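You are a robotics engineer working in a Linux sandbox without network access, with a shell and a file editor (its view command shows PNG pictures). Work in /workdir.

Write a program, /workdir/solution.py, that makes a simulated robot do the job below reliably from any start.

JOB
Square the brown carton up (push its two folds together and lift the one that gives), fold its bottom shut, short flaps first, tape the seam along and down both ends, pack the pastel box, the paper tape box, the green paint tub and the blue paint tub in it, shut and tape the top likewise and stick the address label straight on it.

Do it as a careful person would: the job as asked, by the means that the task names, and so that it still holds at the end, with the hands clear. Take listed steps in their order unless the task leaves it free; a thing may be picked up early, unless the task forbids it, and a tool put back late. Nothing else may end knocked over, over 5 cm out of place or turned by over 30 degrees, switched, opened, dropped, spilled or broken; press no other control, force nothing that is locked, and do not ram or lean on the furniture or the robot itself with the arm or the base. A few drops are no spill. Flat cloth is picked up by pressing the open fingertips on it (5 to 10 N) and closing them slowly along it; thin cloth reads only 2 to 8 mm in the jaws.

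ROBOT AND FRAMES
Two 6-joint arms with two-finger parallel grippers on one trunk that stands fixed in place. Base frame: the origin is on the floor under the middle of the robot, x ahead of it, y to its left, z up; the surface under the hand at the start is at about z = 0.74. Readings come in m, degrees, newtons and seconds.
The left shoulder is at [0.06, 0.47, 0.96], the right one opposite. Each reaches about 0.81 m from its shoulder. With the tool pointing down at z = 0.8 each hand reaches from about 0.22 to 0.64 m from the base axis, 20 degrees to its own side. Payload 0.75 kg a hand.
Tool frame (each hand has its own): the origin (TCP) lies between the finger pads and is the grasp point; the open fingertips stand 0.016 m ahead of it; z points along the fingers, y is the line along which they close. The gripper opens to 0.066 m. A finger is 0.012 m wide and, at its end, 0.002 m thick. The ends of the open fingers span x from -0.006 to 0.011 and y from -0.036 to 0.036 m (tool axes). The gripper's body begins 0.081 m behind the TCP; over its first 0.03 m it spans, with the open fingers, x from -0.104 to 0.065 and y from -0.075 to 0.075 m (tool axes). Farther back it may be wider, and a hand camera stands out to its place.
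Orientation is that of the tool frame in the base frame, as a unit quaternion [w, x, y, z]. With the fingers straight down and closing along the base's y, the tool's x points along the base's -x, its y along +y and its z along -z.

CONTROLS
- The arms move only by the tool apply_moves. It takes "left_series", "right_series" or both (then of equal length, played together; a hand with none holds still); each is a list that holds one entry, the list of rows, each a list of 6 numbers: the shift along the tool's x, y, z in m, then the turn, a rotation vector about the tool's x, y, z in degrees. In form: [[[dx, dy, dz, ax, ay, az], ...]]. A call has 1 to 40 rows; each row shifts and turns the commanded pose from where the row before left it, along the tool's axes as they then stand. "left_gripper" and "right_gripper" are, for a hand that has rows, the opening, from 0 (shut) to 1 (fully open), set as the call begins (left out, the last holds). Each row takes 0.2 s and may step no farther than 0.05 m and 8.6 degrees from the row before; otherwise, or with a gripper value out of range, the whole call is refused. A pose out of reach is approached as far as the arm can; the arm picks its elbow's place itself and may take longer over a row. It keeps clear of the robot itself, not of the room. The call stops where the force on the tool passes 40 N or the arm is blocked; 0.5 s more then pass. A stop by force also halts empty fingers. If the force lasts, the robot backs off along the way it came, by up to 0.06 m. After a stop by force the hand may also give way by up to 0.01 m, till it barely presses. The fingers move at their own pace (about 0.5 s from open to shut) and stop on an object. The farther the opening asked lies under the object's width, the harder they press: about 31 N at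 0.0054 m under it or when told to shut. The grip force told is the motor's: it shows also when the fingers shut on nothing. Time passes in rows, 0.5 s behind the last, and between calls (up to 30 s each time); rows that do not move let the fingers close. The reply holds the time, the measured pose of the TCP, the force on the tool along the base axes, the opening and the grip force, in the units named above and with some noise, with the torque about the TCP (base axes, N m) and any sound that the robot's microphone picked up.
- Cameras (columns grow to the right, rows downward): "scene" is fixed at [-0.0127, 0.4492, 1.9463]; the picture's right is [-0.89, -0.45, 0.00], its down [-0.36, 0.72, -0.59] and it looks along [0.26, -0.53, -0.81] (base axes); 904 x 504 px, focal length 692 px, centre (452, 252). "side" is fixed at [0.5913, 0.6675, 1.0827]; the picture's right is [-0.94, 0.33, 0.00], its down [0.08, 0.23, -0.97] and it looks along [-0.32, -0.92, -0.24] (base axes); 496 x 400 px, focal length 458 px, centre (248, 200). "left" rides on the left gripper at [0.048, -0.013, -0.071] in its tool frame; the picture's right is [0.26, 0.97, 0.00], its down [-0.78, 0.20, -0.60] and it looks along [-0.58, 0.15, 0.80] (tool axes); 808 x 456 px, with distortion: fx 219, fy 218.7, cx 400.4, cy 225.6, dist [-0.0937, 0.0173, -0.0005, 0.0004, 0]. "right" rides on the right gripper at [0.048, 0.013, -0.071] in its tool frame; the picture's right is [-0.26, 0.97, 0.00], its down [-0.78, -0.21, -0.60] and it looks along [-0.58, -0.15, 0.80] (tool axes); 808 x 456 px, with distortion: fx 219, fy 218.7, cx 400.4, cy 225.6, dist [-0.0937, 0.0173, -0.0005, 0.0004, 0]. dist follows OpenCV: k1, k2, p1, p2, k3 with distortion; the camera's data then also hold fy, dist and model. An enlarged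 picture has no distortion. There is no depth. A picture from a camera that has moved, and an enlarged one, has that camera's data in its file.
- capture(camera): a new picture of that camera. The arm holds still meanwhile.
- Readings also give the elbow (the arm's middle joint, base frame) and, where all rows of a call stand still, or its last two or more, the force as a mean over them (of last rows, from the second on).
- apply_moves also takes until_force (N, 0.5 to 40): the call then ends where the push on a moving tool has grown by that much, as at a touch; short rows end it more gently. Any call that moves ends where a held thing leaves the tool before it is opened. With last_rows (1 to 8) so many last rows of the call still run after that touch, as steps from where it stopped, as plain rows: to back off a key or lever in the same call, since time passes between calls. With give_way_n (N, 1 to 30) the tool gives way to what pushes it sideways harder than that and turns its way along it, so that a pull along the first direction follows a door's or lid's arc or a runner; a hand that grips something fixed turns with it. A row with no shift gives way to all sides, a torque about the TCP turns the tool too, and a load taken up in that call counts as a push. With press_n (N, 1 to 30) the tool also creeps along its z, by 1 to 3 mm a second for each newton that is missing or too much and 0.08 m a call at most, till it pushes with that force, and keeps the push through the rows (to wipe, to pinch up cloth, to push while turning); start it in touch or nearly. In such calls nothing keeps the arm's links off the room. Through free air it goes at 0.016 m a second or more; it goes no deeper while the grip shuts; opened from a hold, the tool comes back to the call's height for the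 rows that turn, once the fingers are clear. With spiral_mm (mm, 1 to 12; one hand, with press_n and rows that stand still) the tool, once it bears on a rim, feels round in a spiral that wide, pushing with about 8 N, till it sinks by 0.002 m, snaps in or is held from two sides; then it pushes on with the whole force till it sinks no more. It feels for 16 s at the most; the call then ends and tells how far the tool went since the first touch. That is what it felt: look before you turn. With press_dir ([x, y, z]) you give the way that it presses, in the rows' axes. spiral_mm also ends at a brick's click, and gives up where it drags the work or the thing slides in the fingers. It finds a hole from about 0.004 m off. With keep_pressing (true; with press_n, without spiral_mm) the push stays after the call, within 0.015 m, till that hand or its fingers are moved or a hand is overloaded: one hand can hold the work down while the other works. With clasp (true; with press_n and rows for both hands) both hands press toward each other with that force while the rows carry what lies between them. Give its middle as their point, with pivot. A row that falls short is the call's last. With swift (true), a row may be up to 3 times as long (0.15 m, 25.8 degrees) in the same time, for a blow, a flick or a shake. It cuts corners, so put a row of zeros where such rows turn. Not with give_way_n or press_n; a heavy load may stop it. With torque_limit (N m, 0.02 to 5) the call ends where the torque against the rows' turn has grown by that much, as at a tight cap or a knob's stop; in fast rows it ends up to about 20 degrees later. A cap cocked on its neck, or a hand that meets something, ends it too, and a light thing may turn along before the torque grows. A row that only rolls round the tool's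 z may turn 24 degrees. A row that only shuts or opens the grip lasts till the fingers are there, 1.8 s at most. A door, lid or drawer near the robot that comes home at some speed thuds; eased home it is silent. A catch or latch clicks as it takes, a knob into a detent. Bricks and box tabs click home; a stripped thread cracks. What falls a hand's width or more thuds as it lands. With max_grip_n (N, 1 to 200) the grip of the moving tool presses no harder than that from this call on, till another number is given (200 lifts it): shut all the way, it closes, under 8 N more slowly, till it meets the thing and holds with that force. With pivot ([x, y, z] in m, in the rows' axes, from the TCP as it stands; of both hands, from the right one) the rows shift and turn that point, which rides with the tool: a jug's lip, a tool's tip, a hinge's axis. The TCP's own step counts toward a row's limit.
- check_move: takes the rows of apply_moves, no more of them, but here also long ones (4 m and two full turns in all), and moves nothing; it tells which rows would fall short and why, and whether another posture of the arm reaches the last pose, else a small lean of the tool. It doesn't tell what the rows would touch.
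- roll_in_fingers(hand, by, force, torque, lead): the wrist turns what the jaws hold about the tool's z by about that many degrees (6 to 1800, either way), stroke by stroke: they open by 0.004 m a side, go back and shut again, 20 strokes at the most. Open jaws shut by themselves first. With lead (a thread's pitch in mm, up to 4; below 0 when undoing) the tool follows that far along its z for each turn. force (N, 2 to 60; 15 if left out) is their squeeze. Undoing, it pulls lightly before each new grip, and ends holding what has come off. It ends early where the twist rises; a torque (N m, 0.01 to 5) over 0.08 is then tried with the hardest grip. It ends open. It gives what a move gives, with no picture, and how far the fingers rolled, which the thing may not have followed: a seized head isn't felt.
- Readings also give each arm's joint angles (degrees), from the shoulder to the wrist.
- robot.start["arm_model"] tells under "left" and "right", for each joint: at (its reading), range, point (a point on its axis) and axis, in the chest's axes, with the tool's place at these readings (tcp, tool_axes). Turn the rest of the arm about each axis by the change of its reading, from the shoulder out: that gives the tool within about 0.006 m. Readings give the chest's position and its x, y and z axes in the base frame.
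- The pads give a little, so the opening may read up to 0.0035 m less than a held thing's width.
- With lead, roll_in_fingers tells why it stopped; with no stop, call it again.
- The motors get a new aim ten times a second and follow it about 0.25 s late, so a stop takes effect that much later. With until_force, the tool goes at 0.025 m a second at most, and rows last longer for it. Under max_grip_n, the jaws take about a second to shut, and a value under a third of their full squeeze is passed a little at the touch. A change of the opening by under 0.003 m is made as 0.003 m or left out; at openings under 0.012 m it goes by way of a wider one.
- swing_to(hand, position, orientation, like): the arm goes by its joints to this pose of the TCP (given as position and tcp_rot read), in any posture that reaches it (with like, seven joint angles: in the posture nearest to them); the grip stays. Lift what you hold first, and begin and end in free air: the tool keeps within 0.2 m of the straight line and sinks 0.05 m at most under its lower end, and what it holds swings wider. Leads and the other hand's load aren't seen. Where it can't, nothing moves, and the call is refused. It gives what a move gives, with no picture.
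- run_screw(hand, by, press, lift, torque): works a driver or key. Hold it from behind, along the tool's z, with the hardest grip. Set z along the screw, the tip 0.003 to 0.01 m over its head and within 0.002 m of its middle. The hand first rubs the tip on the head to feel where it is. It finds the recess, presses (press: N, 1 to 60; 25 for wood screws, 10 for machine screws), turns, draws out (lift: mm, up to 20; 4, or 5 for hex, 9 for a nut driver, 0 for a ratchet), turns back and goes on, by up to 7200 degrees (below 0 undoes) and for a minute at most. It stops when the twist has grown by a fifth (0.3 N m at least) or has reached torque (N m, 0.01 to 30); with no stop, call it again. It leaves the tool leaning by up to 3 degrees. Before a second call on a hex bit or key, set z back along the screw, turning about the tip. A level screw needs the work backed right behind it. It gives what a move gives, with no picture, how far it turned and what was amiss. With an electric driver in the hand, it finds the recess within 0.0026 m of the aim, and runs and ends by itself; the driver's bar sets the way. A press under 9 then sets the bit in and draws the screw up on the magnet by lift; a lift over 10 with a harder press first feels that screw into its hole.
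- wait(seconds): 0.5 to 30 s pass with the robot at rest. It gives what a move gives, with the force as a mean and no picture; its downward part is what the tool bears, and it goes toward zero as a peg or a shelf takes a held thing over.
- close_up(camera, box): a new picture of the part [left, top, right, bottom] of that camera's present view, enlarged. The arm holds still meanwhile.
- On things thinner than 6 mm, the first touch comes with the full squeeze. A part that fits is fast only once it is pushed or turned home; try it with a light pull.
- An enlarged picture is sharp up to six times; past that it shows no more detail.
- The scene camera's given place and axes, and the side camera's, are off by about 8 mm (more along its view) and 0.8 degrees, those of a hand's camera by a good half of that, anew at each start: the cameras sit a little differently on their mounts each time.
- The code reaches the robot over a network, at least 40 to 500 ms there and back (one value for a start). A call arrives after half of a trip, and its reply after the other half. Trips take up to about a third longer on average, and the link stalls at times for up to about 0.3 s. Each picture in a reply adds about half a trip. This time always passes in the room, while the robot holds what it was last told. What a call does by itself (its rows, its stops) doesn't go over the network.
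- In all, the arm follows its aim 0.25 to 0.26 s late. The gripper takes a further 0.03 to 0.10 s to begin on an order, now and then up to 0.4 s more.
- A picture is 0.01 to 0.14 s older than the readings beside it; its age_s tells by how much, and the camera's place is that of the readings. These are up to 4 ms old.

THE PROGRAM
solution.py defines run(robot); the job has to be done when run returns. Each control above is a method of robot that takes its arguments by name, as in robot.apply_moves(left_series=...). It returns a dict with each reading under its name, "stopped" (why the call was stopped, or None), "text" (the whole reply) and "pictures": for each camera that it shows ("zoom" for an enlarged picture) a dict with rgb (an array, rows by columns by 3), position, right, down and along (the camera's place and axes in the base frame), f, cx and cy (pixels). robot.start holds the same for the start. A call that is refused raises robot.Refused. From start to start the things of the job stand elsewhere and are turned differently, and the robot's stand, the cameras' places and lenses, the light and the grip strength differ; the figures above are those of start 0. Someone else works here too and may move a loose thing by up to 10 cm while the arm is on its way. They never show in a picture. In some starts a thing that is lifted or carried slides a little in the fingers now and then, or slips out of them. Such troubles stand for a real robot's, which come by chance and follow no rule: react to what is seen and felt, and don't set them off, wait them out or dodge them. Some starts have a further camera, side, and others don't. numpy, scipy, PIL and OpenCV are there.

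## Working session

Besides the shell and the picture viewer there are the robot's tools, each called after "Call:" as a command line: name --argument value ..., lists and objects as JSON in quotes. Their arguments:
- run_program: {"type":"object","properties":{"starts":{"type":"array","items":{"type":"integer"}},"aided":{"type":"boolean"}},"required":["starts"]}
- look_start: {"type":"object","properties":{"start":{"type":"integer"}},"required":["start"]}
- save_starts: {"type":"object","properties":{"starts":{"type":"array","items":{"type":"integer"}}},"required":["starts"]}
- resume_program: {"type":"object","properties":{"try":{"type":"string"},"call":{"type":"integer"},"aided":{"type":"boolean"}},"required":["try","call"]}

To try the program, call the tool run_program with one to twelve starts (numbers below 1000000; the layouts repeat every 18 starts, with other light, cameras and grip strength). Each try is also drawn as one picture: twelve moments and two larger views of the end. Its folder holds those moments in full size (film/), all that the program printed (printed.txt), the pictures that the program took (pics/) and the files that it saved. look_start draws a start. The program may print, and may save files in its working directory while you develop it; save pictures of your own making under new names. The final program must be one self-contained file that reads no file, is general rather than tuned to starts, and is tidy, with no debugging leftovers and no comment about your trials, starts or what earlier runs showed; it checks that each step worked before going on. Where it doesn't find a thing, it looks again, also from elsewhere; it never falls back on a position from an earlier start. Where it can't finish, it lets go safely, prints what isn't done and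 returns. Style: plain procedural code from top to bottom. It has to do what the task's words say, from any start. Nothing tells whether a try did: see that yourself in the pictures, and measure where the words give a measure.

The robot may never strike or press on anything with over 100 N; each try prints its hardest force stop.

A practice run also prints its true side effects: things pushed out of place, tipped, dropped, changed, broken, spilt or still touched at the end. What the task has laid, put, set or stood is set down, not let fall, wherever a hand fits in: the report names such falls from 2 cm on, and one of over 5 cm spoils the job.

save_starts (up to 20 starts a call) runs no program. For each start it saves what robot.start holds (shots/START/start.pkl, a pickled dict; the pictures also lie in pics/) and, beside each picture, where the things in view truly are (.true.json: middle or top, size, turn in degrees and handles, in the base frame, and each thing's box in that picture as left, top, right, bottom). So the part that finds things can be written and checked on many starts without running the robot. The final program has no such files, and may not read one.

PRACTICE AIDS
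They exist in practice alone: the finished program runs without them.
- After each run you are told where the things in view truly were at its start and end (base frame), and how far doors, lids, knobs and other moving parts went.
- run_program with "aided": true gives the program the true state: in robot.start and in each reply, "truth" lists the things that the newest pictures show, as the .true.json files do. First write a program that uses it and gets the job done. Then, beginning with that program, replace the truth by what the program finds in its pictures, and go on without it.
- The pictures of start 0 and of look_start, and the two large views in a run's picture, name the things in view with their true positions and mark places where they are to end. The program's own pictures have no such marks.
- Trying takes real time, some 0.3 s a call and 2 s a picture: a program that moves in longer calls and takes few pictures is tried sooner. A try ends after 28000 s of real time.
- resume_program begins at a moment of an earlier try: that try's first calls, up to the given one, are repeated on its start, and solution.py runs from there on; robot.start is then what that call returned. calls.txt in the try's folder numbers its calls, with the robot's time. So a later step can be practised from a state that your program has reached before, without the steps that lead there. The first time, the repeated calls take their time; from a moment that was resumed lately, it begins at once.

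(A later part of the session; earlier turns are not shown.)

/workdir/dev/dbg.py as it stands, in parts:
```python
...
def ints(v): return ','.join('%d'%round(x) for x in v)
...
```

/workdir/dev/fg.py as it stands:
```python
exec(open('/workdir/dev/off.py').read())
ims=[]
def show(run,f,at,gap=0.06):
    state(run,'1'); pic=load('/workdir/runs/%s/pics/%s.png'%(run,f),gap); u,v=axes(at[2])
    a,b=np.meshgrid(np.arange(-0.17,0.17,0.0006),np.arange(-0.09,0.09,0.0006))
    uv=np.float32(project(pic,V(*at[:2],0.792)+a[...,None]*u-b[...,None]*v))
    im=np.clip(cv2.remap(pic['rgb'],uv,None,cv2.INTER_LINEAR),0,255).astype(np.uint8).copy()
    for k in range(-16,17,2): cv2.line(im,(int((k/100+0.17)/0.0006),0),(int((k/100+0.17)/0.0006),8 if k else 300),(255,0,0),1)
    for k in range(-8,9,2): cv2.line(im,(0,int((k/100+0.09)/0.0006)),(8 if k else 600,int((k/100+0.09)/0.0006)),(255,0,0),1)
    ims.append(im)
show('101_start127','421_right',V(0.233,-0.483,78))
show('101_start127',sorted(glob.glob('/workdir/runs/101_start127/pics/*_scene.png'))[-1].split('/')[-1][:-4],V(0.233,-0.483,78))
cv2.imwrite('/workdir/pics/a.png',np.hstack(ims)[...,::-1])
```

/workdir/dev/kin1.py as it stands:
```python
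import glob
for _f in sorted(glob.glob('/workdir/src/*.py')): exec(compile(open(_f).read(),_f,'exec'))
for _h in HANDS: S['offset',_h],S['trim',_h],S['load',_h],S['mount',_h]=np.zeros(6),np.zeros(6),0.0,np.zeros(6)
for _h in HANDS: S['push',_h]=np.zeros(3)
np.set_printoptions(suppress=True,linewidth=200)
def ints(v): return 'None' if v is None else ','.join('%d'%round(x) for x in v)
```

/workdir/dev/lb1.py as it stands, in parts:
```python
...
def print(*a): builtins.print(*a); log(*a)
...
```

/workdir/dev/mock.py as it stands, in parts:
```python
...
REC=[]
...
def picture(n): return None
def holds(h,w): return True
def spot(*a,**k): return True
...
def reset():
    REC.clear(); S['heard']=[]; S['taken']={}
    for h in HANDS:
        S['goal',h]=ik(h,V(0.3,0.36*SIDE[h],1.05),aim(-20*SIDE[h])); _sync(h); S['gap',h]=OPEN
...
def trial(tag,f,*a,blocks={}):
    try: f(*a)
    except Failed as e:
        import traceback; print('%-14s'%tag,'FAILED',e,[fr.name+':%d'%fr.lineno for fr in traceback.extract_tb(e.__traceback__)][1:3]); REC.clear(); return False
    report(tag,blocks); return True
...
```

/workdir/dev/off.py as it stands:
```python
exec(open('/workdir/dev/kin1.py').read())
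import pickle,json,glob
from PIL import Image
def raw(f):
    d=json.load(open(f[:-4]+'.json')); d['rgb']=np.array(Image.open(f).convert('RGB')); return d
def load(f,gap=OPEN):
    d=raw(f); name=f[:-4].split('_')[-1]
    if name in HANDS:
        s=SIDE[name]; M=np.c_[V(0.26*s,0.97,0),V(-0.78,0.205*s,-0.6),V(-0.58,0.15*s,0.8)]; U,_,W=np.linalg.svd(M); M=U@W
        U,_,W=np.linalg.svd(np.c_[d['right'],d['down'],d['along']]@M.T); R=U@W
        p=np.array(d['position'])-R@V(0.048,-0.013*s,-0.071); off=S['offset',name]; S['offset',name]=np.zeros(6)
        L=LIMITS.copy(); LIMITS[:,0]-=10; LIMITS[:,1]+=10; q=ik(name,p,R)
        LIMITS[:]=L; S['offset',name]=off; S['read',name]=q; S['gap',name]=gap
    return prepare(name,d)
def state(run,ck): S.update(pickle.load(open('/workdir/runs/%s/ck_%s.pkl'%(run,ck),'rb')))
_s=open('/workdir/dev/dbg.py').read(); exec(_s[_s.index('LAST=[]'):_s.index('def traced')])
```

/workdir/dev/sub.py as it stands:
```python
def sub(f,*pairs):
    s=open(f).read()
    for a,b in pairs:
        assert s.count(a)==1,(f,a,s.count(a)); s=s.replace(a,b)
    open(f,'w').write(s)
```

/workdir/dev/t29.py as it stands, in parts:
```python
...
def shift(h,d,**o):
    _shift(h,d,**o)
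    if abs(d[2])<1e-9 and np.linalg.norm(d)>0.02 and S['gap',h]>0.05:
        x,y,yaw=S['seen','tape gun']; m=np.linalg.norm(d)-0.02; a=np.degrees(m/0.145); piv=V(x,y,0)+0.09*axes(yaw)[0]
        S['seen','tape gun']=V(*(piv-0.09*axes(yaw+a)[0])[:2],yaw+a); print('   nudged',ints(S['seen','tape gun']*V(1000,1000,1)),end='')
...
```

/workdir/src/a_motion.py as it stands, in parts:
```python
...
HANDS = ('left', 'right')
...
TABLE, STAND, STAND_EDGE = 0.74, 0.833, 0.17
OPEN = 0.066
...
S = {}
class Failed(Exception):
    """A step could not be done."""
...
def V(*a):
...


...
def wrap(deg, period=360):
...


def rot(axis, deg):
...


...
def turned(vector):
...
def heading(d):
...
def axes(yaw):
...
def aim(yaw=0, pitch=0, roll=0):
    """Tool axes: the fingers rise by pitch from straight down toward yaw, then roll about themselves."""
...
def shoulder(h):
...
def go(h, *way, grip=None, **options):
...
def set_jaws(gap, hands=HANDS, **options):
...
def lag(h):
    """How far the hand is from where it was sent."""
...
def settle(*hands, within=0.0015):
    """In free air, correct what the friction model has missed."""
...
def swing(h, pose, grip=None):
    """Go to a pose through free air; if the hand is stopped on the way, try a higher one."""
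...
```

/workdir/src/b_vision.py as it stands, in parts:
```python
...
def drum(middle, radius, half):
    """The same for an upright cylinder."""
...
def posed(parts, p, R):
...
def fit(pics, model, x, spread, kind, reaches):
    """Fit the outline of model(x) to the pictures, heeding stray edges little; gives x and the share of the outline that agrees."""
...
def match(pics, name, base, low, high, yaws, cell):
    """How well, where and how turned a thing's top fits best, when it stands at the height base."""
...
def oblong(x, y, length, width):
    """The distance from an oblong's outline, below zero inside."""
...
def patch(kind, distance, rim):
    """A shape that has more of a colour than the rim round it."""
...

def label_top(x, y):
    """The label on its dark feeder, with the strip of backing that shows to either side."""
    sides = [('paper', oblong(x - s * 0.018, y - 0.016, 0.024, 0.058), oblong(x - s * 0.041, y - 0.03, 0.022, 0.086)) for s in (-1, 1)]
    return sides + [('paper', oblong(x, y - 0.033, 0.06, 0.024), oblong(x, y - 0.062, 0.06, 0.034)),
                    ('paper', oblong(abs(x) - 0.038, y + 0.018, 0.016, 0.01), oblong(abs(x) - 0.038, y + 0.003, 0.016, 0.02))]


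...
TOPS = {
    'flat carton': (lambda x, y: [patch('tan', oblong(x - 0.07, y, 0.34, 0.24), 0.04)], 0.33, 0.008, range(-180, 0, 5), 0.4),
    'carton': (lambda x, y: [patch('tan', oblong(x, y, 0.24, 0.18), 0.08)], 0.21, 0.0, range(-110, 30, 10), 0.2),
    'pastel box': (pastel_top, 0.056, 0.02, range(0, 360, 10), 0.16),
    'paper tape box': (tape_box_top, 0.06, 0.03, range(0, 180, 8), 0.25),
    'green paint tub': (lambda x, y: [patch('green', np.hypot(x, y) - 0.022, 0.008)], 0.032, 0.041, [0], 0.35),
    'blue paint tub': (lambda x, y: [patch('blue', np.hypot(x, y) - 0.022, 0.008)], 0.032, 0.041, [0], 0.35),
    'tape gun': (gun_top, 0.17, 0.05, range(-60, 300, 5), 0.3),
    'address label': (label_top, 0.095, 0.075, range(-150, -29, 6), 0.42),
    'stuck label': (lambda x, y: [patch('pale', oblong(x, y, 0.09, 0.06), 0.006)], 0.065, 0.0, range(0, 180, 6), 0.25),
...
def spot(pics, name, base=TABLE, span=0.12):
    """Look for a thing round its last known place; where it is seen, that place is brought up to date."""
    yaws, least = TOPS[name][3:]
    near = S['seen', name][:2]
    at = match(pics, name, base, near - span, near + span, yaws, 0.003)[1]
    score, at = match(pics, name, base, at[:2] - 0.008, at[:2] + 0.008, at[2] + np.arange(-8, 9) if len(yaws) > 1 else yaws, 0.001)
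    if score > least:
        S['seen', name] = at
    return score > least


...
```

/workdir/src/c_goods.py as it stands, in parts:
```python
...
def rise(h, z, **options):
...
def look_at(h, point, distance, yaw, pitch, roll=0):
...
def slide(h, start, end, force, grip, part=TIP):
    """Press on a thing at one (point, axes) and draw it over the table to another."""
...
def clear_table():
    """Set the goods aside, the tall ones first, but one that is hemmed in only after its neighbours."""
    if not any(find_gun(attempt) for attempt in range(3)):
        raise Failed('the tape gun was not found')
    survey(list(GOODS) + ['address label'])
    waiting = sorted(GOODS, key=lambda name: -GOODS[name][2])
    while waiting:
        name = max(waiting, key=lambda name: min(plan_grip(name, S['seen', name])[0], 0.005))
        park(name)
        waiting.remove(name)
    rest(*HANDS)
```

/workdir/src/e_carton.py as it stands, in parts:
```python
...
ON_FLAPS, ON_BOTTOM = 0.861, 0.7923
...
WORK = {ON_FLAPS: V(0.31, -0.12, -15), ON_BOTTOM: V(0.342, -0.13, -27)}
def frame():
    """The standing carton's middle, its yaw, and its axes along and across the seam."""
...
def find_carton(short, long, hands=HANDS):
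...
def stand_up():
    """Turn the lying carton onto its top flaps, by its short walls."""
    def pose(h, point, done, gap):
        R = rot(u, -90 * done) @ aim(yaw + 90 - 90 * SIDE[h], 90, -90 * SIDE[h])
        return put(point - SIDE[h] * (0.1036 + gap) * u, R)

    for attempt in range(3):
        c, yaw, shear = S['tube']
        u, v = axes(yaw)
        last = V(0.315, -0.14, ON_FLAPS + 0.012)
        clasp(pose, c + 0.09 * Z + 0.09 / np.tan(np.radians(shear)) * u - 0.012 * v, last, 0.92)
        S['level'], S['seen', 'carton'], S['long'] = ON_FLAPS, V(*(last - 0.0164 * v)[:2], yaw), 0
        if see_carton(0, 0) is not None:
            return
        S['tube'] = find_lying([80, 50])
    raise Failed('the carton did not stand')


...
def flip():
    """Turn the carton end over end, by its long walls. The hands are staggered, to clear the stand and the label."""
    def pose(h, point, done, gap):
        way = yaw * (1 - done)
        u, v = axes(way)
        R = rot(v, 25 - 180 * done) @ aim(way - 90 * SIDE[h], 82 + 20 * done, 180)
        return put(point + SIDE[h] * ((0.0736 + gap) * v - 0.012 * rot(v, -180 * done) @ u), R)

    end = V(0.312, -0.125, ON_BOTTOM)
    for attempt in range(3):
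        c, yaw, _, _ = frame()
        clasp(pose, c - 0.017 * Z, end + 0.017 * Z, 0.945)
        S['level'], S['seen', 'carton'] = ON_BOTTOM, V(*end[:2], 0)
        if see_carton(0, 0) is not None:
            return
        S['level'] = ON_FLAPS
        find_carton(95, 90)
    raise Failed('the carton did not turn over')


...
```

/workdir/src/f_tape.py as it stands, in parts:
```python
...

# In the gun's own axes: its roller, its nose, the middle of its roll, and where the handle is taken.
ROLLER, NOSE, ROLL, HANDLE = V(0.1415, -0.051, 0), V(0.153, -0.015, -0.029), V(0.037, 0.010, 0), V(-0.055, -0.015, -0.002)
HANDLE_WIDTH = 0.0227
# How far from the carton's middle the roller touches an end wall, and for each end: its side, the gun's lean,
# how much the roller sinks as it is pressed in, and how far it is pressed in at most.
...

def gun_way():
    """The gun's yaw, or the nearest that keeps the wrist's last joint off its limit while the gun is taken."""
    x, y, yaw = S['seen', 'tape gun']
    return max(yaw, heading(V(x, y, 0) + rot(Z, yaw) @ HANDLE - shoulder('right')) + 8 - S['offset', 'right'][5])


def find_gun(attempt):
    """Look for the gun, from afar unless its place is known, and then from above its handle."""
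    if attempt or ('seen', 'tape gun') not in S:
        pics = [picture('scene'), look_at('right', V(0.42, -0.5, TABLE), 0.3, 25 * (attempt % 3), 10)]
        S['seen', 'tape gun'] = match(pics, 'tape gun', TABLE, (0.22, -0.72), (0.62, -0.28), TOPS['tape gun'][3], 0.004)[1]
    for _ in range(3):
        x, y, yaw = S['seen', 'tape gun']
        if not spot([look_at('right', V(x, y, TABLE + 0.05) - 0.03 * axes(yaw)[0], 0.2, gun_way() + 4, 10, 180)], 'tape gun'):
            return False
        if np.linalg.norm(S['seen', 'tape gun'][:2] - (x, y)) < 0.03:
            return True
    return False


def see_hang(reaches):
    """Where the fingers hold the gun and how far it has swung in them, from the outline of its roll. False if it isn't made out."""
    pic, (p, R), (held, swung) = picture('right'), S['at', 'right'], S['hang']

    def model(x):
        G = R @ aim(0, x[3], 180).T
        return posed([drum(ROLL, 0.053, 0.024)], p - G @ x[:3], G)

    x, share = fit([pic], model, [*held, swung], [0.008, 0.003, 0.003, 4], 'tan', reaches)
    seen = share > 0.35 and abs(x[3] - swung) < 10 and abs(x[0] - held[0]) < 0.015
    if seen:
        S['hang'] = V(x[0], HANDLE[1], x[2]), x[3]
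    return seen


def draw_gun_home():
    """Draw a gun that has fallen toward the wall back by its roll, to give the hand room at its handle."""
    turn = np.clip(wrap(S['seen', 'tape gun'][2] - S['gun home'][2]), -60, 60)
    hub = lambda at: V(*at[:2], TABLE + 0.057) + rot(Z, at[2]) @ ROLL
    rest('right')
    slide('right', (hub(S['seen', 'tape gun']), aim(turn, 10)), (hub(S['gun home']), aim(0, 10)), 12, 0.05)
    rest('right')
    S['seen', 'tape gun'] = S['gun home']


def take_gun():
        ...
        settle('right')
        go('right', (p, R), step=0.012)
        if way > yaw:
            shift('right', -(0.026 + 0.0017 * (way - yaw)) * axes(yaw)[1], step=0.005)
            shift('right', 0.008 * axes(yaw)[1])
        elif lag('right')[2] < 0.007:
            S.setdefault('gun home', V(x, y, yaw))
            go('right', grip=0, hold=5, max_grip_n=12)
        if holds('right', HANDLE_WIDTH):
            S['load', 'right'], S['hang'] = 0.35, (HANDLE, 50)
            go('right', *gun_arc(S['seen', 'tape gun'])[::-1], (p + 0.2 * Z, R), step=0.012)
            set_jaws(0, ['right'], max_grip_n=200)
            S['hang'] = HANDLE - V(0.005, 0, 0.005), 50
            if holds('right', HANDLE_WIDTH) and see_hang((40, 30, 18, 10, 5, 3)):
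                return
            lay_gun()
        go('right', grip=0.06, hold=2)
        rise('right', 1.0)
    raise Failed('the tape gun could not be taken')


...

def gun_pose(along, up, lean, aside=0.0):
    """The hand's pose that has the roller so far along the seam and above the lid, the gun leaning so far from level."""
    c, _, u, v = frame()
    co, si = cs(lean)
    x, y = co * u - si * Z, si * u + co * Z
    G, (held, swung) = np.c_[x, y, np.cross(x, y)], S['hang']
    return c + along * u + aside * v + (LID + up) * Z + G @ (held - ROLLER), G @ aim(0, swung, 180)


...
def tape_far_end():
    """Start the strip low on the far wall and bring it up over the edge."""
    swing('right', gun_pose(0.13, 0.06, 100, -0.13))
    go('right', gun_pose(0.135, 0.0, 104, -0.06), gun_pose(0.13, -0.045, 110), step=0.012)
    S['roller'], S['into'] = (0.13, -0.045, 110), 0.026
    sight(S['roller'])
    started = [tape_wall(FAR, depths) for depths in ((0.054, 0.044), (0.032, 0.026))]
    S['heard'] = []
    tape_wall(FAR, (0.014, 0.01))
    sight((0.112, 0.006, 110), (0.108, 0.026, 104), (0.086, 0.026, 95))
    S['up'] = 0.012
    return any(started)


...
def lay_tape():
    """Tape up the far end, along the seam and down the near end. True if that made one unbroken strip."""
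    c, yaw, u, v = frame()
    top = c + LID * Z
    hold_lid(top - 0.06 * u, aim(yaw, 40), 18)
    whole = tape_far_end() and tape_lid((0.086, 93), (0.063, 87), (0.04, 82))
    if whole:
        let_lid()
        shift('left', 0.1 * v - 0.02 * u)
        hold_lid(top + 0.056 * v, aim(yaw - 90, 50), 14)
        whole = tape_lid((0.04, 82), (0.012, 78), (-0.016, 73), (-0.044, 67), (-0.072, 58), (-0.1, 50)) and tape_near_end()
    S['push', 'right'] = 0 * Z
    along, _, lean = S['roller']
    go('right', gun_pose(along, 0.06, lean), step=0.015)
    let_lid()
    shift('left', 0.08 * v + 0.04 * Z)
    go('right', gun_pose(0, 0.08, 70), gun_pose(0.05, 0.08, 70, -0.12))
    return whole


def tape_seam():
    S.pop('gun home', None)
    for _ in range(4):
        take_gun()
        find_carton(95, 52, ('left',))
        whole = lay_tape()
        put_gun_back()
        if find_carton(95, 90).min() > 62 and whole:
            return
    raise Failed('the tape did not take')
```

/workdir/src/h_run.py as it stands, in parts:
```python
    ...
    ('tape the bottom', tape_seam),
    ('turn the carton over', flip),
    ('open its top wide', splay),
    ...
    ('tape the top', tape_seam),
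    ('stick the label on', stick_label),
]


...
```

```bash
cd /workdir && for r in runs/101_start*; do echo -n "$(basename $r): "; grep "match tape gun" $r/log.txt | head -2 | awk '{printf "%s %s %s %s | ", $5,$6,$7,$8}'; echo; done; grep -n "match tape gun\|!!\|>>" runs/101_start127/log.txt | tail -22; grep -n "def look_round" -A12 src/d_square.py; cat dev/mock.py | head -70
```

```text
101_start118: 0.49 434,-466,0 err -8,-2,-4 | 0.65 436,-466,4 err -6,-2,0 | 
101_start124: 0.54 338,-546,-5 err -8,-2,-3 | 0.66 337,-546,-1 err -9,-2,1 | 
101_start127: 0.52 374,-470,20 err 0,0,-3 | 0.67 375,-469,24 err 1,1,1 | 
101_start129: 0.49 442,-442,5 err -4,-1,0 | 0.68 442,-441,7 err -4,0,2 | 
101_start134: 0.52 410,-498,5 err -1,-4,-1 | 0.67 410,-497,7 err -1,-3,1 | 
101_start137: 0.52 370,-610,5 err -8,-7,-5 | 0.69 369,-610,10 err -9,-7,0 | 
101_start138: 0.47 398,-486,-15 err 7,-3,-4 | 0.67 397,-484,-10 err 6,-1,1 | 
101_start139: 0.49 374,-514,-10 err 0,1,-4 | 0.67 373,-514,-5 err -1,1,1 | 
101_start143: 0.50 462,-582,5 err 0,-2,-3 | 0.68 461,-582,9 err -1,-2,1 | 
101_start144: 0.53 458,-602,15 err -9,-2,-4 | 0.66 459,-603,19 err -8,-3,0 | 
101_start146: 0.55 446,-518,5 err -1,2,-2 | 0.68 448,-516,9 err 1,4,2 | 
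101_start149: 0.53 402,-502,15 err -7,-5,-4 | 0.66 407,-501,20 err -2,-4,1 | 
5:  39   match tape gun 0.52 374,-470,20 err 0,0,-3
6:  41   match tape gun 0.67 375,-469,24 err 1,1,1
9:  70 !! grasp ['left', 'blue paint tub'] False
56: 262 >> apply_moves stopped in row 2 (right hand): the held thing left the tool; the commanded pose is now the measured 
57: 267 >> apply_moves stopped in row 1 (right hand): the held thing left the tool; the commanded pose is now the measured 
71: 310   match tape gun 0.67 375,-469,24 err 1,1,1
107: 361 >> apply_moves  heard: snap
113: 367 >> apply_moves stopped in row 25 (right hand): the held thing left the tool; the commanded pose is now the measured heard: thud
114: 375   match tape gun 0.22 245,-488,60 err 15,-5,-18
115: 375 !! find_gun [0] False
116: 378   match tape gun 0.21 242,-490,60 err 12,-6,-18
117: 379 >> apply_moves stopped in row 15 (right hand): the arm was blocked; the commanded pose is now the measured one
118: 383 >> apply_moves stopped in row 7 (right hand): the arm was blocked; the commanded pose is now the measured one
119: 387 >> apply_moves stopped in row 7 (right hand): the force on the tool passed its limit at 42 N (the readings are from
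7:def look_round(middle, attempt, hands=HANDS):
8-    """Pictures of the carton from both sides and from the scene camera."""
9-    for h in hands:
10-        rise(h, middle[2] + 0.16)
11-    views = {h: aim(-(65 + 12 * attempt) * SIDE[h], 38) for h in hands}
12-    for h, R in views.items():
13-        swing(h, drawn_in(h, middle - R @ V(-0.05, 0, 0.27 + 0.01 * attempt), R), grip=OPEN)
14-    return [picture(name) for name in hands + ('scene',)]
15-
16-
17-def find_lying(shears):
18-    """The middle of the wall that the carton lies on, its yaw and how far the carton stands open."""
19-    for attempt in range(4):
"""kinematic dry run of the steps: reach margins, joint-limit margins, wrist singularity, clearances"""
exec(open('/workdir/dev/kin1.py').read())
import sys
sys.path.insert(0,'/workdir/dev')
REC=[]
def _sync(h): S['at',h]=goal(h); S['read',h]=S['goal',h]-S['offset',h]
def drive(paths,grip={},hold=0,**o):
    for h,g in grip.items(): S['gap',h]=g
    for h,path in paths.items():
        for q in path:
            REC.append((h,q,S['gap',h],np.abs(q-S['goal',h]).max(),[f.name for f in __import__('traceback').extract_stack()][1:-1])); S['goal',h]=q
        _sync(h)
def swing_joints(h,q):
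    REC.append((h,q,S['gap',h],99,['JOINTS'])); S['goal',h]=q; _sync(h); return dict(stopped=None)
def wait(s): pass
def picture(n): return None
def holds(h,w): return True
def spot(*a,**k): return True
def see_hang(r): S['hang']=HANG; return True
_roll=roll
def roll(*way):
    _roll(*way); side=1 if way[-1][0]>0 else -1
    wall=way[-1][1]<-0.005 and abs(way[-1][0])<0.11
    return [] if wall and S['into']<(0.042 if side>0 else 0.028) else ['rip']
def see_carton(short,long,hands=HANDS):
    look_round(frame()[0],0,hands); return V(long,long)
HANG=(V(-0.06,-0.015,-0.005),51)
def reset():
    REC.clear(); S['heard']=[]; S['taken']={}
    for h in HANDS:
        S['goal',h]=ik(h,V(0.3,0.36*SIDE[h],1.05),aim(-20*SIDE[h])); _sync(h); S['gap',h]=OPEN
BODY=np.array([V(x,y,z) for x,z in((0.045,-0.055),(0.065,-0.06),(0.065,-0.085)) for y in(-0.021,0.034)]+[V(-0.104,y,-0.095) for y in(-0.021,0.021)]+[V(x,y,z) for x in(-0.035,0.02) for y in(-0.075,0.075) for z in(-0.081,-0.11)]+[V(0.035*cs(a)[0],0.035*cs(a)[1],z) for a in range(0,360,90) for z in(-0.15,-0.2)])
def hand_points(h,q,gap):
    p,R=fk(h,q); return np.vstack([finger(-1,gap)[::3],finger(1,gap)[::3],BODY])@R.T+p
def report(tag,blocks={}):
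    o=[]
    for h in HANDS:
        r=[x for x in REC if x[0]==h]
        if not r: continue
        Q=np.array([x[1] for x in r]); st=np.array([stretch(h,*fk(h,q)) for q in Q]); lim=np.minimum(Q-LIMITS[:,0],LIMITS[:,1]-Q)
        k=np.unravel_index(lim.argmin(),lim.shape); jump=max(x[3] for x in r)
        s='%s str %d lim q%d %d q5 %d jump %d'%(h[0],st.max()*1000,k[1]+1,lim.min(),np.abs(Q[:,4]).min(),jump)
        P=np.vstack([hand_points(h,x[1],x[2]) for x in r])
        s+=' z %d'%(P[:,2].min()*1000)
        A=np.array([chain(h,q)[:2] for q in Q]).reshape(-1,3); y=min(A[:,1].min()-0.05,P[:,1].min())
        if y<-0.6: s+=' WALL %d'%(y*1000)
        if np.hypot(A[:,0]+0.2,A[:,1]+0.02).min()<0.2: s+=' pole %d'%(np.hypot(A[:,0]+0.2,A[:,1]+0.02).min()*1000)
        for n,(at,l,w,top) in dict(blocks,stand=(V(0,0,0),0.34,1.2,STAND)).items():
            x,y,z=((P-V(*at[:2],0))@rot(Z,at[2])).T; d=np.maximum(oblong(x,y,l,w),z-top).min()
            if d<0.02: s+=' %s %d'%(n,d*1000)
        o.append(s)
    print('%-14s'%tag,' | '.join(o)); REC.clear()
def trial(tag,f,*a,blocks={}):
    try: f(*a)
    except Failed as e:
        import traceback; print('%-14s'%tag,'FAILED',e,[fr.name+':%d'%fr.lineno for fr in traceback.extract_tb(e.__traceback__)][1:3]); REC.clear(); return False
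    report(tag,blocks); return True
def match(*a): return 0,None
```

```bash
cd /workdir && grep -n ">>\|MARK\|T blue" runs/101_start137/log.txt | tail; grep -n "MARK" runs/101_start127/log.txt; sed -n '365,378p' runs/101_start127/calls.txt | cut -c1-150; sed -n '296,304p' runs/101_start137/calls.txt | cut -c1-150; ls runs/101_start137/pics | tail -5; ls runs/101_start127/pics | tail -22; cat dev/t31.py
```

```text
3:MARK 1 36 t 90
10:MARK 2 130 t 279
34:MARK 3 198 t 474
39:MARK 4 216 t 530
41: 226 >> apply_moves stopped in row 2 (left hand): the held thing left the tool; the commanded pose is now the measured o
42: 230 >> apply_moves stopped in row 1 (right hand): the held thing left the tool; the commanded pose is now the measured 
43: 235 >> apply_moves stopped in row 3 (right hand): the held thing left the tool; the commanded pose is now the measured 
55:MARK 5 276 t 682
63: 298 >> apply_moves stopped in row 6 (right hand): the held thing left the tool; the commanded pose is now the measured 
87:       T blue paint tub 99,-75,853 yaw 158.0 tilt 0 [0.833, 0.874]
3:MARK 1 36 t 96
11:MARK 2 127 t 288
49:MARK 3 233 t 571
54:MARK 4 253 t 632
69:MARK 5 308 t 788
365 945.8 s apply_moves
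366 949.9 s apply_moves
367 956.1 s apply_moves
368 957.4 s wait
369 958.3 s swing_to
370 959.2 s swing_to
371 961.8 s apply_moves
372 963.7 s apply_moves
373 965.8 s apply_moves
374 967.9 s apply_moves
375 968.1 s capture
376 968.9 s capture
377 975.5 s apply_moves
378 975.7 s capture
296 731.3 s apply_moves
297 733.3 s apply_moves
298 735.6 s apply_moves
299 736.7 s wait
300 737.5 s swing_to
301 738.3 s swing_to
302 746.9 s apply_moves
303 751.3 s apply_moves
304 751.4 s capture
338_scene.png
350_right.json
350_right.png
355_right.json
355_right.png
351_scene.json
351_scene.png
353_right.json
353_right.png
360_right.json
360_right.png
362_left.json
362_left.png
363_scene.json
363_scene.png
372_right.json
372_right.png
380_right.json
380_right.png
400_right.json
400_right.png
421_right.json
421_right.png
422_scene.json
422_scene.png
424_right.json
424_right.png
exec(open('/workdir/dev/mock.py').read())
def lab(*a):pass
mark=log=lab
def spot(*a,**k): return False
for name in GOODS:
  for att in (0,1):
    reset(); S['seen',name]=V(*GOODS[name][3],90); rest('left','right'); REC.clear(); trial(name,find,'right',name,STAND,att,blocks={})
bad=0
for x in np.arange(0.2,0.66,0.05):
  for y in np.arange(-0.35,0.31,0.05):
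    for att in (0,1):
        reset(); S['seen','pastel box']=V(x,y,0); h=min(HANDS, key=lambda h: np.linalg.norm(V(x,y) - shoulder(h)[:2]))
        try: rest(h); find(h,'pastel box',TABLE,att); rest(h)
        except Failed as e: print(round(x,2),round(y,2),att,e)
```

```bash
cd /workdir && cp -r src src_101 && cat dev/sub.py && python3 - <<'EOF'
exec(open('/workdir/dev/sub.py').read())
sub('/workdir/src/b_vision.py',
('''def label_top(x, y):''','''def fallen_gun_top(x, y):
    """The gun wrong side up: its side plate covers more than half of the roll."""
    roll, handle = np.hypot(x - 0.037, y + 0.010), oblong(x + 0.088, y - 0.015, 0.13, 0.022)
    ring = np.abs(roll - 0.0455) - 0.0075
    return [('tan', np.maximum(ring, y + 0.024), ring - 0.008), ('blue', np.maximum(roll - 0.037, y + 0.024), roll - 0.045),
            patch('blue', handle, 0.012)]


def label_top(x, y):'''),
('''    'tape gun': (gun_top, 0.17, 0.05, range(-60, 300, 5), 0.3),
''','''    'tape gun': (gun_top, 0.17, 0.05, range(-180, 180, 5), 0.3),
    'fallen gun': (fallen_gun_top, 0.17, 0.05, range(-180, 180, 5), 0.3),
'''),
('''    """Look for a thing round its last known place; where it is seen, that place is brought up to date."""''',
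'''    """Look for a thing round its last known place, and bring that up to date. Gives how well it is seen, or zero."""'''),
('''    return score > least
''','''    return score * (score > least)
'''))
EOF
cat > dev/fg2.py <<'EOF'
exec(open('/workdir/dev/off.py').read())
import time
def test(run,ck,files,near,span,gap=0.06):
    state(run,ck); pics=[load('/workdir/runs/%s/pics/%s.png'%(run,f),gap) for f in files]; o=[]
    for name in ('tape gun','fallen gun'):
        t=time.process_time(); at=match(pics,name,TABLE,V(*near)-span,V(*near)+span,TOPS[name][3],0.003)[1]
        sc,at=match(pics,name,TABLE,at[:2]-0.008,at[:2]+0.008,at[2]+np.arange(-8,9),0.001)
        o.append('%s %.2f %s (%.1fs)'%(name,sc,np.round(at*V(1000,1000,1)),time.process_time()-t))
    print(run,files,*o)
test('101_start127','5',['421_right'],(0.375,-0.469),0.12)
test('101_start127','5',['421_right'],(0.4,-0.46),0.24)
test('101_start127','5',['422_scene'],(0.4,-0.46),0.24)
test('101_start127','5',['422_scene','421_right'],(0.4,-0.46),0.24)
test('101_start127','5',['422_scene','424_right'],(0.4,-0.46),0.24)
for r in (118,124,137,143):
    run='101_start%d'%r; fs=sorted(f.split('/')[-1][:-4] for f in glob.glob('/workdir/runs/%s/pics/*.png'%run))
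    k=[i for i,f in enumerate(fs) if 'scene' in f]; k=[i for i in k if int(fs[i][:3])>30][0]
    test(run,'1',fs[k:k+2],(0.4,-0.46),0.24,OPEN); test(run,'1',fs[k+2:k+3],(0.4,-0.5),0.12,OPEN)
EOF
cat dev/kin1.py | head; python3 dev/fg2.py
```

```text
def sub(f,*pairs):
    s=open(f).read()
    for a,b in pairs:
        assert s.count(a)==1,(f,a,s.count(a)); s=s.replace(a,b)
    open(f,'w').write(s)
import glob
for _f in sorted(glob.glob('/workdir/src/*.py')): exec(compile(open(_f).read(),_f,'exec'))
for _h in HANDS: S['offset',_h],S['trim',_h],S['load',_h],S['mount',_h]=np.zeros(6),np.zeros(6),0.0,np.zeros(6)
for _h in HANDS: S['push',_h]=np.zeros(3)
np.set_printoptions(suppress=True,linewidth=200)
def ints(v): return 'None' if v is None else ','.join('%d'%round(x) for x in v)
101_start127 ['421_right'] tape gun 0.22 [ 245. -488.   60.] (0.4s) fallen gun 0.14 [ 245. -570.  -94.] (0.4s)
101_start127 ['421_right'] tape gun 0.22 [ 245. -488.   60.] (0.5s) fallen gun 0.53 [ 228. -485.   84.] (0.4s)
101_start127 ['422_scene'] tape gun 0.21 [ 232. -498.   64.] (0.4s) fallen gun 0.45 [ 226. -496.   87.] (0.4s)
101_start127 ['422_scene', '421_right'] tape gun 0.23 [ 241. -489.   61.] (0.4s) fallen gun 0.50 [ 228. -489.   85.] (0.4s)
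101_start127 ['422_scene', '424_right'] tape gun 0.21 [ 240. -491.   61.] (0.4s) fallen gun 0.45 [ 226. -496.   87.] (0.4s)
101_start118 ['050_scene', '052_right'] tape gun 0.53 [ 436. -466.    3.] (0.4s) fallen gun 0.26 [ 434. -457.   21.] (0.4s)
101_start118 ['055_right'] tape gun 0.65 [ 436. -466.    4.] (0.4s) fallen gun 0.25 [ 434. -458.   23.] (0.4s)
101_start124 ['052_scene', '054_right'] tape gun 0.57 [ 340. -546.   -4.] (0.4s) fallen gun 0.30 [ 339. -532.    7.] (0.4s)
101_start124 ['057_right'] tape gun 0.66 [ 337. -546.   -1.] (0.4s) fallen gun 0.26 [ 335. -538.   18.] (0.4s)
101_start137 ['050_scene', '052_right'] tape gun 0.53 [ 371. -611.    6.] (0.4s) fallen gun 0.27 [ 370. -604.   25.] (0.4s)
101_start137 ['056_right'] tape gun 0.69 [ 369. -610.   10.] (0.4s) fallen gun 0.27 [ 366. -602.   28.] (0.4s)
101_start143 ['051_scene', '053_right'] tape gun 0.52 [ 461. -583.    4.] (0.4s) fallen gun 0.25 [ 459. -576.   24.] (0.4s)
101_start143 ['056_right'] tape gun 0.68 [ 461. -582.    9.] (0.4s) fallen gun 0.26 [ 458. -574.   27.] (0.4s)
```

```bash
cd /workdir && sed -i "s/V(0.233,-0.483,78))/V(0.228,-0.485,84))/g" dev/fg.py && python3 dev/fg.py && grep -i "gun" runs/101_start127/printed.txt runs/101_start127/*.txt | head; ls runs/101_start127; python3 - <<'EOF'
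import pickle,glob
for f in sorted(glob.glob('/workdir/runs/101_start127/pics/42*.json')): print(f)
EOF
```

```text
runs/101_start127/log.txt:  39   match tape gun 0.52 374,-470,20 err 0,0,-3
runs/101_start127/log.txt:  41   match tape gun 0.67 375,-469,24 err 1,1,1
runs/101_start127/log.txt: 310   match tape gun 0.67 375,-469,24 err 1,1,1
runs/101_start127/log.txt:       gun in tool 46,-13,45 tilt 92 [0.978, 1.309]
runs/101_start127/log.txt: 375   match tape gun 0.22 245,-488,60 err 15,-5,-18
runs/101_start127/log.txt: 375 !! find_gun [0] False
runs/101_start127/log.txt: 378   match tape gun 0.21 242,-490,60 err 12,-6,-18
calls.txt
ck_1.pkl
ck_2.pkl
ck_3.pkl
ck_4.pkl
ck_5.pkl
film
film.png
log.txt
pics
printed.txt
solution.py
/workdir/runs/101_start127/pics/421_right.json
/workdir/runs/101_start127/pics/422_scene.json
/workdir/runs/101_start127/pics/424_right.json
```

View /workdir/pics/a.png

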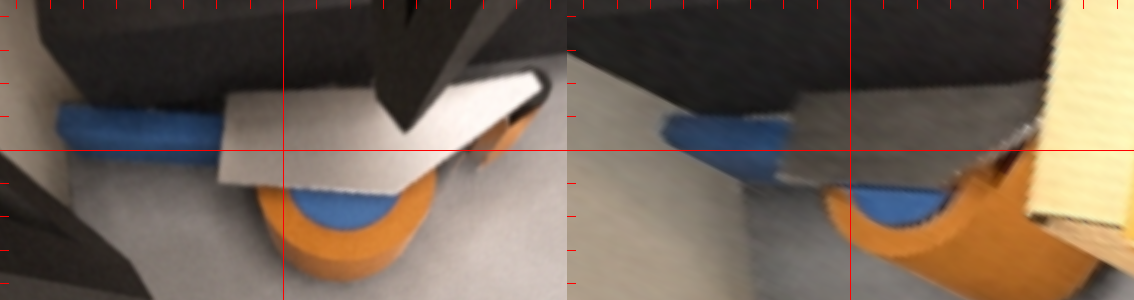

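```bash
cd /workdir && python3 - <<'EOF'
exec(open('/workdir/dev/sub.py').read())
f='/workdir/src/f_tape.py'
s=open(f).read()
a,b=s.index('def gun_way():'),s.index('def gun_pose(')
new='''def gun_way():
    """The gun's yaw, or the nearest that keeps the wrist's last joint off its limit while the gun is taken."""
    x, y, yaw = S['seen', 'tape gun']
    return max(yaw, heading(V(x, y, 0) + rot(Z, yaw) @ HANDLE - shoulder('right')) + 8 - S['offset', 'right'][5])


def gun_near(at, within=(0.02, 0.02, 12)):
    return S['gun side'] > 0 and (np.abs(wrap(S['seen', 'tape gun'] - at)) < within).all()


def gun_handy():
    """Whether the gun lies right side up where the hand has room for it: where it was first taken, or in the open."""
    return 'gun side' in S and (gun_near(S.get('gun home', S['seen', 'tape gun'])) or gun_near(CLEAR, (0.08, 0.07, 35)))


def spot_gun(pics, near, span):
    """Look for the gun round a place, and see which side up it lies."""
    S['seen', 'tape gun'] = S['seen', 'fallen gun'] = near
    upright, fallen = [spot(pics, name, TABLE, span) for name in ('tape gun', 'fallen gun')]
    S['gun side'] = np.sign(upright - fallen)
    if fallen > upright:
        S['seen', 'tape gun'] = S['seen', 'fallen gun']
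    return upright or fallen


def find_gun(attempt):
    """True if the gun is seen from close by, ready to be taken. If not, look for it from afar and make it ready."""
    for _ in range(3):
        if gun_handy():
            x, y, yaw = at = S['seen', 'tape gun']
            spot_gun([look_at('right', V(x, y, TABLE + 0.05) - 0.03 * axes(yaw)[0], 0.2, gun_way() + 4, 10, 180)], at, 0.12)
            if gun_handy() and gun_near(at, (0.03, 0.03, 20)):
                return True
    pics = [picture('scene')] + [look_at('right', V(0.41, -0.47, TABLE), 0.28, 20 * (attempt % 3), 5, twist) for twist in (160, 0)]
    if spot_gun(pics, V(0.41, -0.46, 0), 0.25) and not gun_handy():
        right_gun()
    return False


def right_gun():
    """Draw a gun that has fallen into the open. Once there, hang it by its tail, turn it and lay it down right side up."""
    (x, y, yaw), side = S['seen', 'tape gun'], S['gun side']
    p, u = V(x, y, TABLE + 0.029) + rot(Z, yaw) @ (TAIL * (1, side, side)), axes(yaw)[0]
    if oblong(*(p - CLEAR)[:2], 0.29, 0.23) > 0:
        hub, d = V(x, y, TABLE + 0.056) + 0.03 * u, V(CLEAR[0] - x, CLEAR[1] - y, 0) + 0.03 * u
        R = turned(25 * np.cross(Z, d) / max(np.linalg.norm(d), 0.1)) @ aim()
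        slide('right', (hub, R), (hub + d + 0.02 * axes(heading(d))[0], R), 12, 0)
        S['seen', 'tape gun'] = V(x, y, yaw) + d
        return
    twist = 180 * (abs(wrap(yaw)) > 135)
    R = aim(yaw, -10, twist)
    swing('right', (p - 0.1 * R[:, 2], R), grip=0.06)
    settle('right')
    go('right', (p, R), step=0.012)
    if lag('right')[2] < 0.007:
        go('right', grip=0, hold=5, max_grip_n=12)
    if holds('right', HANDLE_WIDTH):
        S['load', 'right'], S['hang'] = 0.35, (TAIL, 90)
        go('right', (p + 0.1 * Z, R), (V(*CLEAR[:2], 1.07), aim(yaw, 12, twist)), step=0.012)
        set_jaws(0, ['right'], max_grip_n=200)
        lay_gun(CLEAR, twist + 180 * (side < 0))
    go('right', grip=0.06, hold=2)
    rise('right', 1.0)


def see_hang(reaches):
    """Where the fingers hold the gun and how far it has swung in them, from the outline of its roll. False if it isn't made out."""
    pic, (p, R), (held, swung) = picture('right'), S['at', 'right'], S['hang']

    def model(x):
        G = R @ aim(0, x[3], 180).T
        return posed([drum(ROLL, 0.053, 0.024)], p - G @ x[:3], G)

    x, share = fit([pic], model, [*held, swung], [0.008, 0.003, 0.003, 4], 'tan', reaches)
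    seen = share > 0.35 and abs(x[3] - swung) < 10 and abs(x[0] - held[0]) < 0.015
    if seen:
        S['hang'] = V(x[0], HANDLE[1], x[2]), x[3]
    return seen


def take_gun():
    """Lift the gun with a light grip, so that it swings till its handle rests against the hand, and then hold it fast."""
    rise('right', 1.0)
    for attempt in range(12):
        if not find_gun(attempt):
            continue
        (x, y, yaw), way = S['seen', 'tape gun'], gun_way()
        p, R = V(x, y, TABLE + 0.029) + rot(Z, yaw) @ HANDLE, aim(way, 10, 180)
        swing('right', (p - 0.05 * R[:, 2], R), grip=0.06)
        settle('right')
        go('right', (p, R), step=0.012)
        if way > yaw:
            shift('right', -(0.026 + 0.0017 * (way - yaw)) * axes(yaw)[1], step=0.005)
            shift('right', 0.008 * axes(yaw)[1])
        elif lag('right')[2] < 0.007:
            S.setdefault('gun home', V(x, y, yaw))
            go('right', grip=0, hold=5, max_grip_n=12)
        if holds('right', HANDLE_WIDTH):
            S['load', 'right'], S['hang'] = 0.35, (HANDLE, 50)
            go('right', *gun_arc(S['seen', 'tape gun'])[::-1], (p + 0.2 * Z, R), step=0.012)
            set_jaws(0, ['right'], max_grip_n=200)
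            S['hang'] = HANDLE - V(0.005, 0, 0.005), 50
            if holds('right', HANDLE_WIDTH) and see_hang((40, 30, 18, 10, 5, 3)):
                return
            lay_gun(S['gun home'])
        go('right', grip=0.06, hold=2)
        rise('right', 1.0)
    raise Failed('the tape gun could not be taken')


def carry(*way, **options):
    """Take the gun through poses, unless it is lost."""
    if holds('right', HANDLE_WIDTH):
        go('right', *way, **options)


def gun_arc(at, twist=180):
    """The hand's way down to the table when the gun's nose rests on it. By its tail it hangs steeper than by its handle."""
    nose, arm = V(*at[:2], TABLE + 0.029) + rot(Z, at[2]) @ NOSE, V(S['hang'][0][0], *HANDLE[1:]) - NOSE
    leans = [(8 * k, 2.4 * k) for k in range(11)] if arm[0] < -0.26 else [(8 * k, 10) for k in range(6)]
    return [(nose + rot(Z, at[2]) @ rot(Y, lean) @ arm, aim(at[2], pitch, twist)) for lean, pitch in leans[::-1]]


def lay_gun(at, twist=180):
    arc = gun_arc(at, twist)
    p, R = arc[0]
    rise('right', 1.0)
    swing('right', (p + 0.08 * Z, R))
    carry((p + 0.01 * Z, R), step=0.012)
    carry(*arc, step=0.012, max_grip_n=15)
    S['load', 'right'], S['seen', 'tape gun'], S['gun side'] = 0.0, at, 1
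    go('right', grip=0.06, hold=2)
    shift('right', -0.1 * arc[-1][1][:, 2])


def put_gun_back():
    """See that the gun lies where it was taken from; if it has slipped on the way there, fetch it."""
    for attempt in range(10):
        if find_gun(attempt):
            if gun_near(S['gun home']):
                return
            take_gun()
            lay_gun(S['gun home'])
    raise Failed('the tape gun could not be put back')


'''
open(f,'w').write(s[:a]+new+s[b:])
sub(f,
('''# In the gun's own axes: its roller, its nose, the middle of its roll, and where the handle is taken.
ROLLER, NOSE, ROLL, HANDLE = V(0.1415, -0.051, 0), V(0.153, -0.015, -0.029), V(0.037, 0.010, 0), V(-0.055, -0.015, -0.002)
HANDLE_WIDTH = 0.0227
''','''# In the gun's own axes: its roller, its nose, the middle of its roll, and the two places where the handle is taken.
ROLLER, NOSE, ROLL = V(0.1415, -0.051, 0), V(0.153, -0.015, -0.029), V(0.037, 0.010, 0)
HANDLE, TAIL, HANDLE_WIDTH = V(-0.055, -0.015, -0.002), V(-0.123, -0.015, -0.002), 0.0227
# A place (x, y, yaw) between the stand, the wall and the carton, where the hand has room all round a gun that has fallen.
CLEAR = V(0.435, -0.465, 20)
'''),
('''    if holds('right', HANDLE_WIDTH):
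        go('right', *[gun_pose(*at) for at in way], step=0.005, turn=2)
        S['roller'] = way[-1]
''','''    carry(*[gun_pose(*at) for at in way], step=0.005, turn=2)
    S['roller'] = way[-1]
'''),
("    go('right', gun_pose(0.135, 0.0, 104, -0.06)","    carry(gun_pose(0.135, 0.0, 104, -0.06)"),
("    go('right', gun_pose(along, 0.06, lean), step=0.015)","    carry(gun_pose(along, 0.06, lean), step=0.015)"),
("    go('right', gun_pose(0, 0.08, 70), gun_pose","    carry(gun_pose(0, 0.08, 70), gun_pose"),
('''    S.pop('gun home', None)
    for _ in range(4):
        take_gun()
        find_carton(95, 52, ('left',))
        whole = lay_tape()
        put_gun_back()
        if find_carton(95, 90).min() > 62 and whole:
            return
''','''    S.pop('gun home', None)
    long = 52
    for _ in range(4):
        take_gun()
        find_carton(95, long, ('left',))
        whole = lay_tape()
        lay_gun(S['gun home'])
        long = find_carton(95, 90).min()
        if whole and long > 62:
            return
'''))
sub('/workdir/src/h_run.py',
("""    ('turn the carton over', flip),""","""    ('put the tape gun back', put_gun_back),
    ('turn the carton over', flip),"""),
("""    ('stick the label on', stick_label),
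""","""    ('stick the label on', stick_label),
    ('put the tape gun back', put_gun_back),
"""),
("        lay_gun()","        lay_gun(S['gun home'])"))
sub('/workdir/src/e_carton.py',
("""    for attempt in range(3):
        c, yaw, _, _ = frame()
""","""    for attempt in range(3):
        S['level'] = ON_FLAPS
        find_carton(95, 90)
        c, yaw, _, _ = frame()
"""),
("""            return
        S['level'] = ON_FLAPS
        find_carton(95, 90)
""","""            return
"""))
sub('/workdir/src/c_goods.py',("any(find_gun(attempt) for attempt in range(3))","any(find_gun(attempt) for attempt in range(5))"))
EOF
cat > dev/t32.py <<'EOF'
exec(open('/workdir/dev/mock.py').read())
rng=np.random.default_rng(1); import collections,io,contextlib
S['level']=ON_FLAPS; S['seen','carton']=WORK[ON_FLAPS]
blocks={'carton':(WORK[ON_FLAPS],0.21,0.15,0.95),'c2':(WORK[ON_BOTTOM],0.21,0.15,0.9),'base':(V(0.06,-0.47,0),0.14,0.14,1.0)}
def ok(at):
    P=np.array([V(x,y,0) for x,y in((-0.153,0),(0.153,0.04),(0.153,-0.04),(0.037,0.055),(0.037,-0.055))])@rot(Z,at[2]).T+V(*at[:2],0)
    return P[:,0].min()>0.18 and P[:,1].min()>-0.68 and P[:,0].max()<0.75 and (P[:,1]<-0.24).all()
n=0
while n<int(sys.argv[1]):
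    at=V(rng.uniform(0.2,0.64),rng.uniform(-0.66,-0.26),rng.uniform(-180,180))
    if not ok(at): continue
    n+=1
    for _h in HANDS: S['offset',_h]=rng.uniform(-3,3,6)*V(0.5,0.3,0.3,1,1,1.4)
    reset(); S['gun home']=V(0.37,-0.6,10); S['seen','tape gun']=at; S['gun side']=rng.choice([-1,1]); out=io.StringIO()
    with contextlib.redirect_stdout(out):
        for k in range(3):
            if gun_handy(): break
            for twist in (160,0): look_at('right', V(0.41, -0.47, TABLE), 0.28, 20 * ((k+n) % 3), 5, twist)
            REC.clear()
            if not trial('%s s%d'%(ints(S['seen','tape gun']*V(1000,1000,1)),S['gun side']),right_gun,blocks=blocks): break
    for l in out.getvalue().splitlines():
        w=l.split(); 
        if 'FAILED' in l or any(k in l for k in('carton -','c2 -','base -','stand -','pole')) or ('WALL' in l and int(w[w.index('WALL')+1])<-665) or int(w[w.index('lim')+2])<4 or int(w[w.index('q5')+1])<8: print(l)
    if n<4: print(out.getvalue())
EOF
python3 dev/t32.py 250 2>&1 | head -70
```

```text
564,-496,18 s-1 r str 533 lim q6 14 q5 26 jump 6 z 750 WALL -604

519,-444,-80 s-1 r str 453 lim q2 44 q5 28 jump 6 z 790 WALL -636
440,-495,-80 s-1 r str 533 lim q6 14 q5 26 jump 6 z 750 WALL -604

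586,-471,-81 s1 r str 533 lim q2 25 q5 26 jump 6 z 749

585,-492,-150 s-1 r str 464 lim q3 28 q5 3 jump 6 z 790
591,-459,-152 s1 r str 468 lim q3 28 q5 7 jump 14 z 790
584,-490,-173 s-1 r str 460 lim q3 27 q5 5 jump 19 z 790
629,-532,-138 s-1 r str 512 lim q3 30 q5 5 jump 13 z 790 WALL -618
512,-457,172 s-1 r str 402 lim q3 27 q5 2 jump 7 z 790
568,-454,162 s1 r str 446 lim q3 27 q5 3 jump 16 z 790
599,-397,147 s-1 r str 483 lim q3 29 q5 6 jump 14 z 790
543,-453,153 s-1 r str 426 lim q3 28 q5 5 jump 16 z 790
445,-407,-73 s-1 r str 469 lim q2 41 q5 51 jump 7 z 793 WALL -672
```

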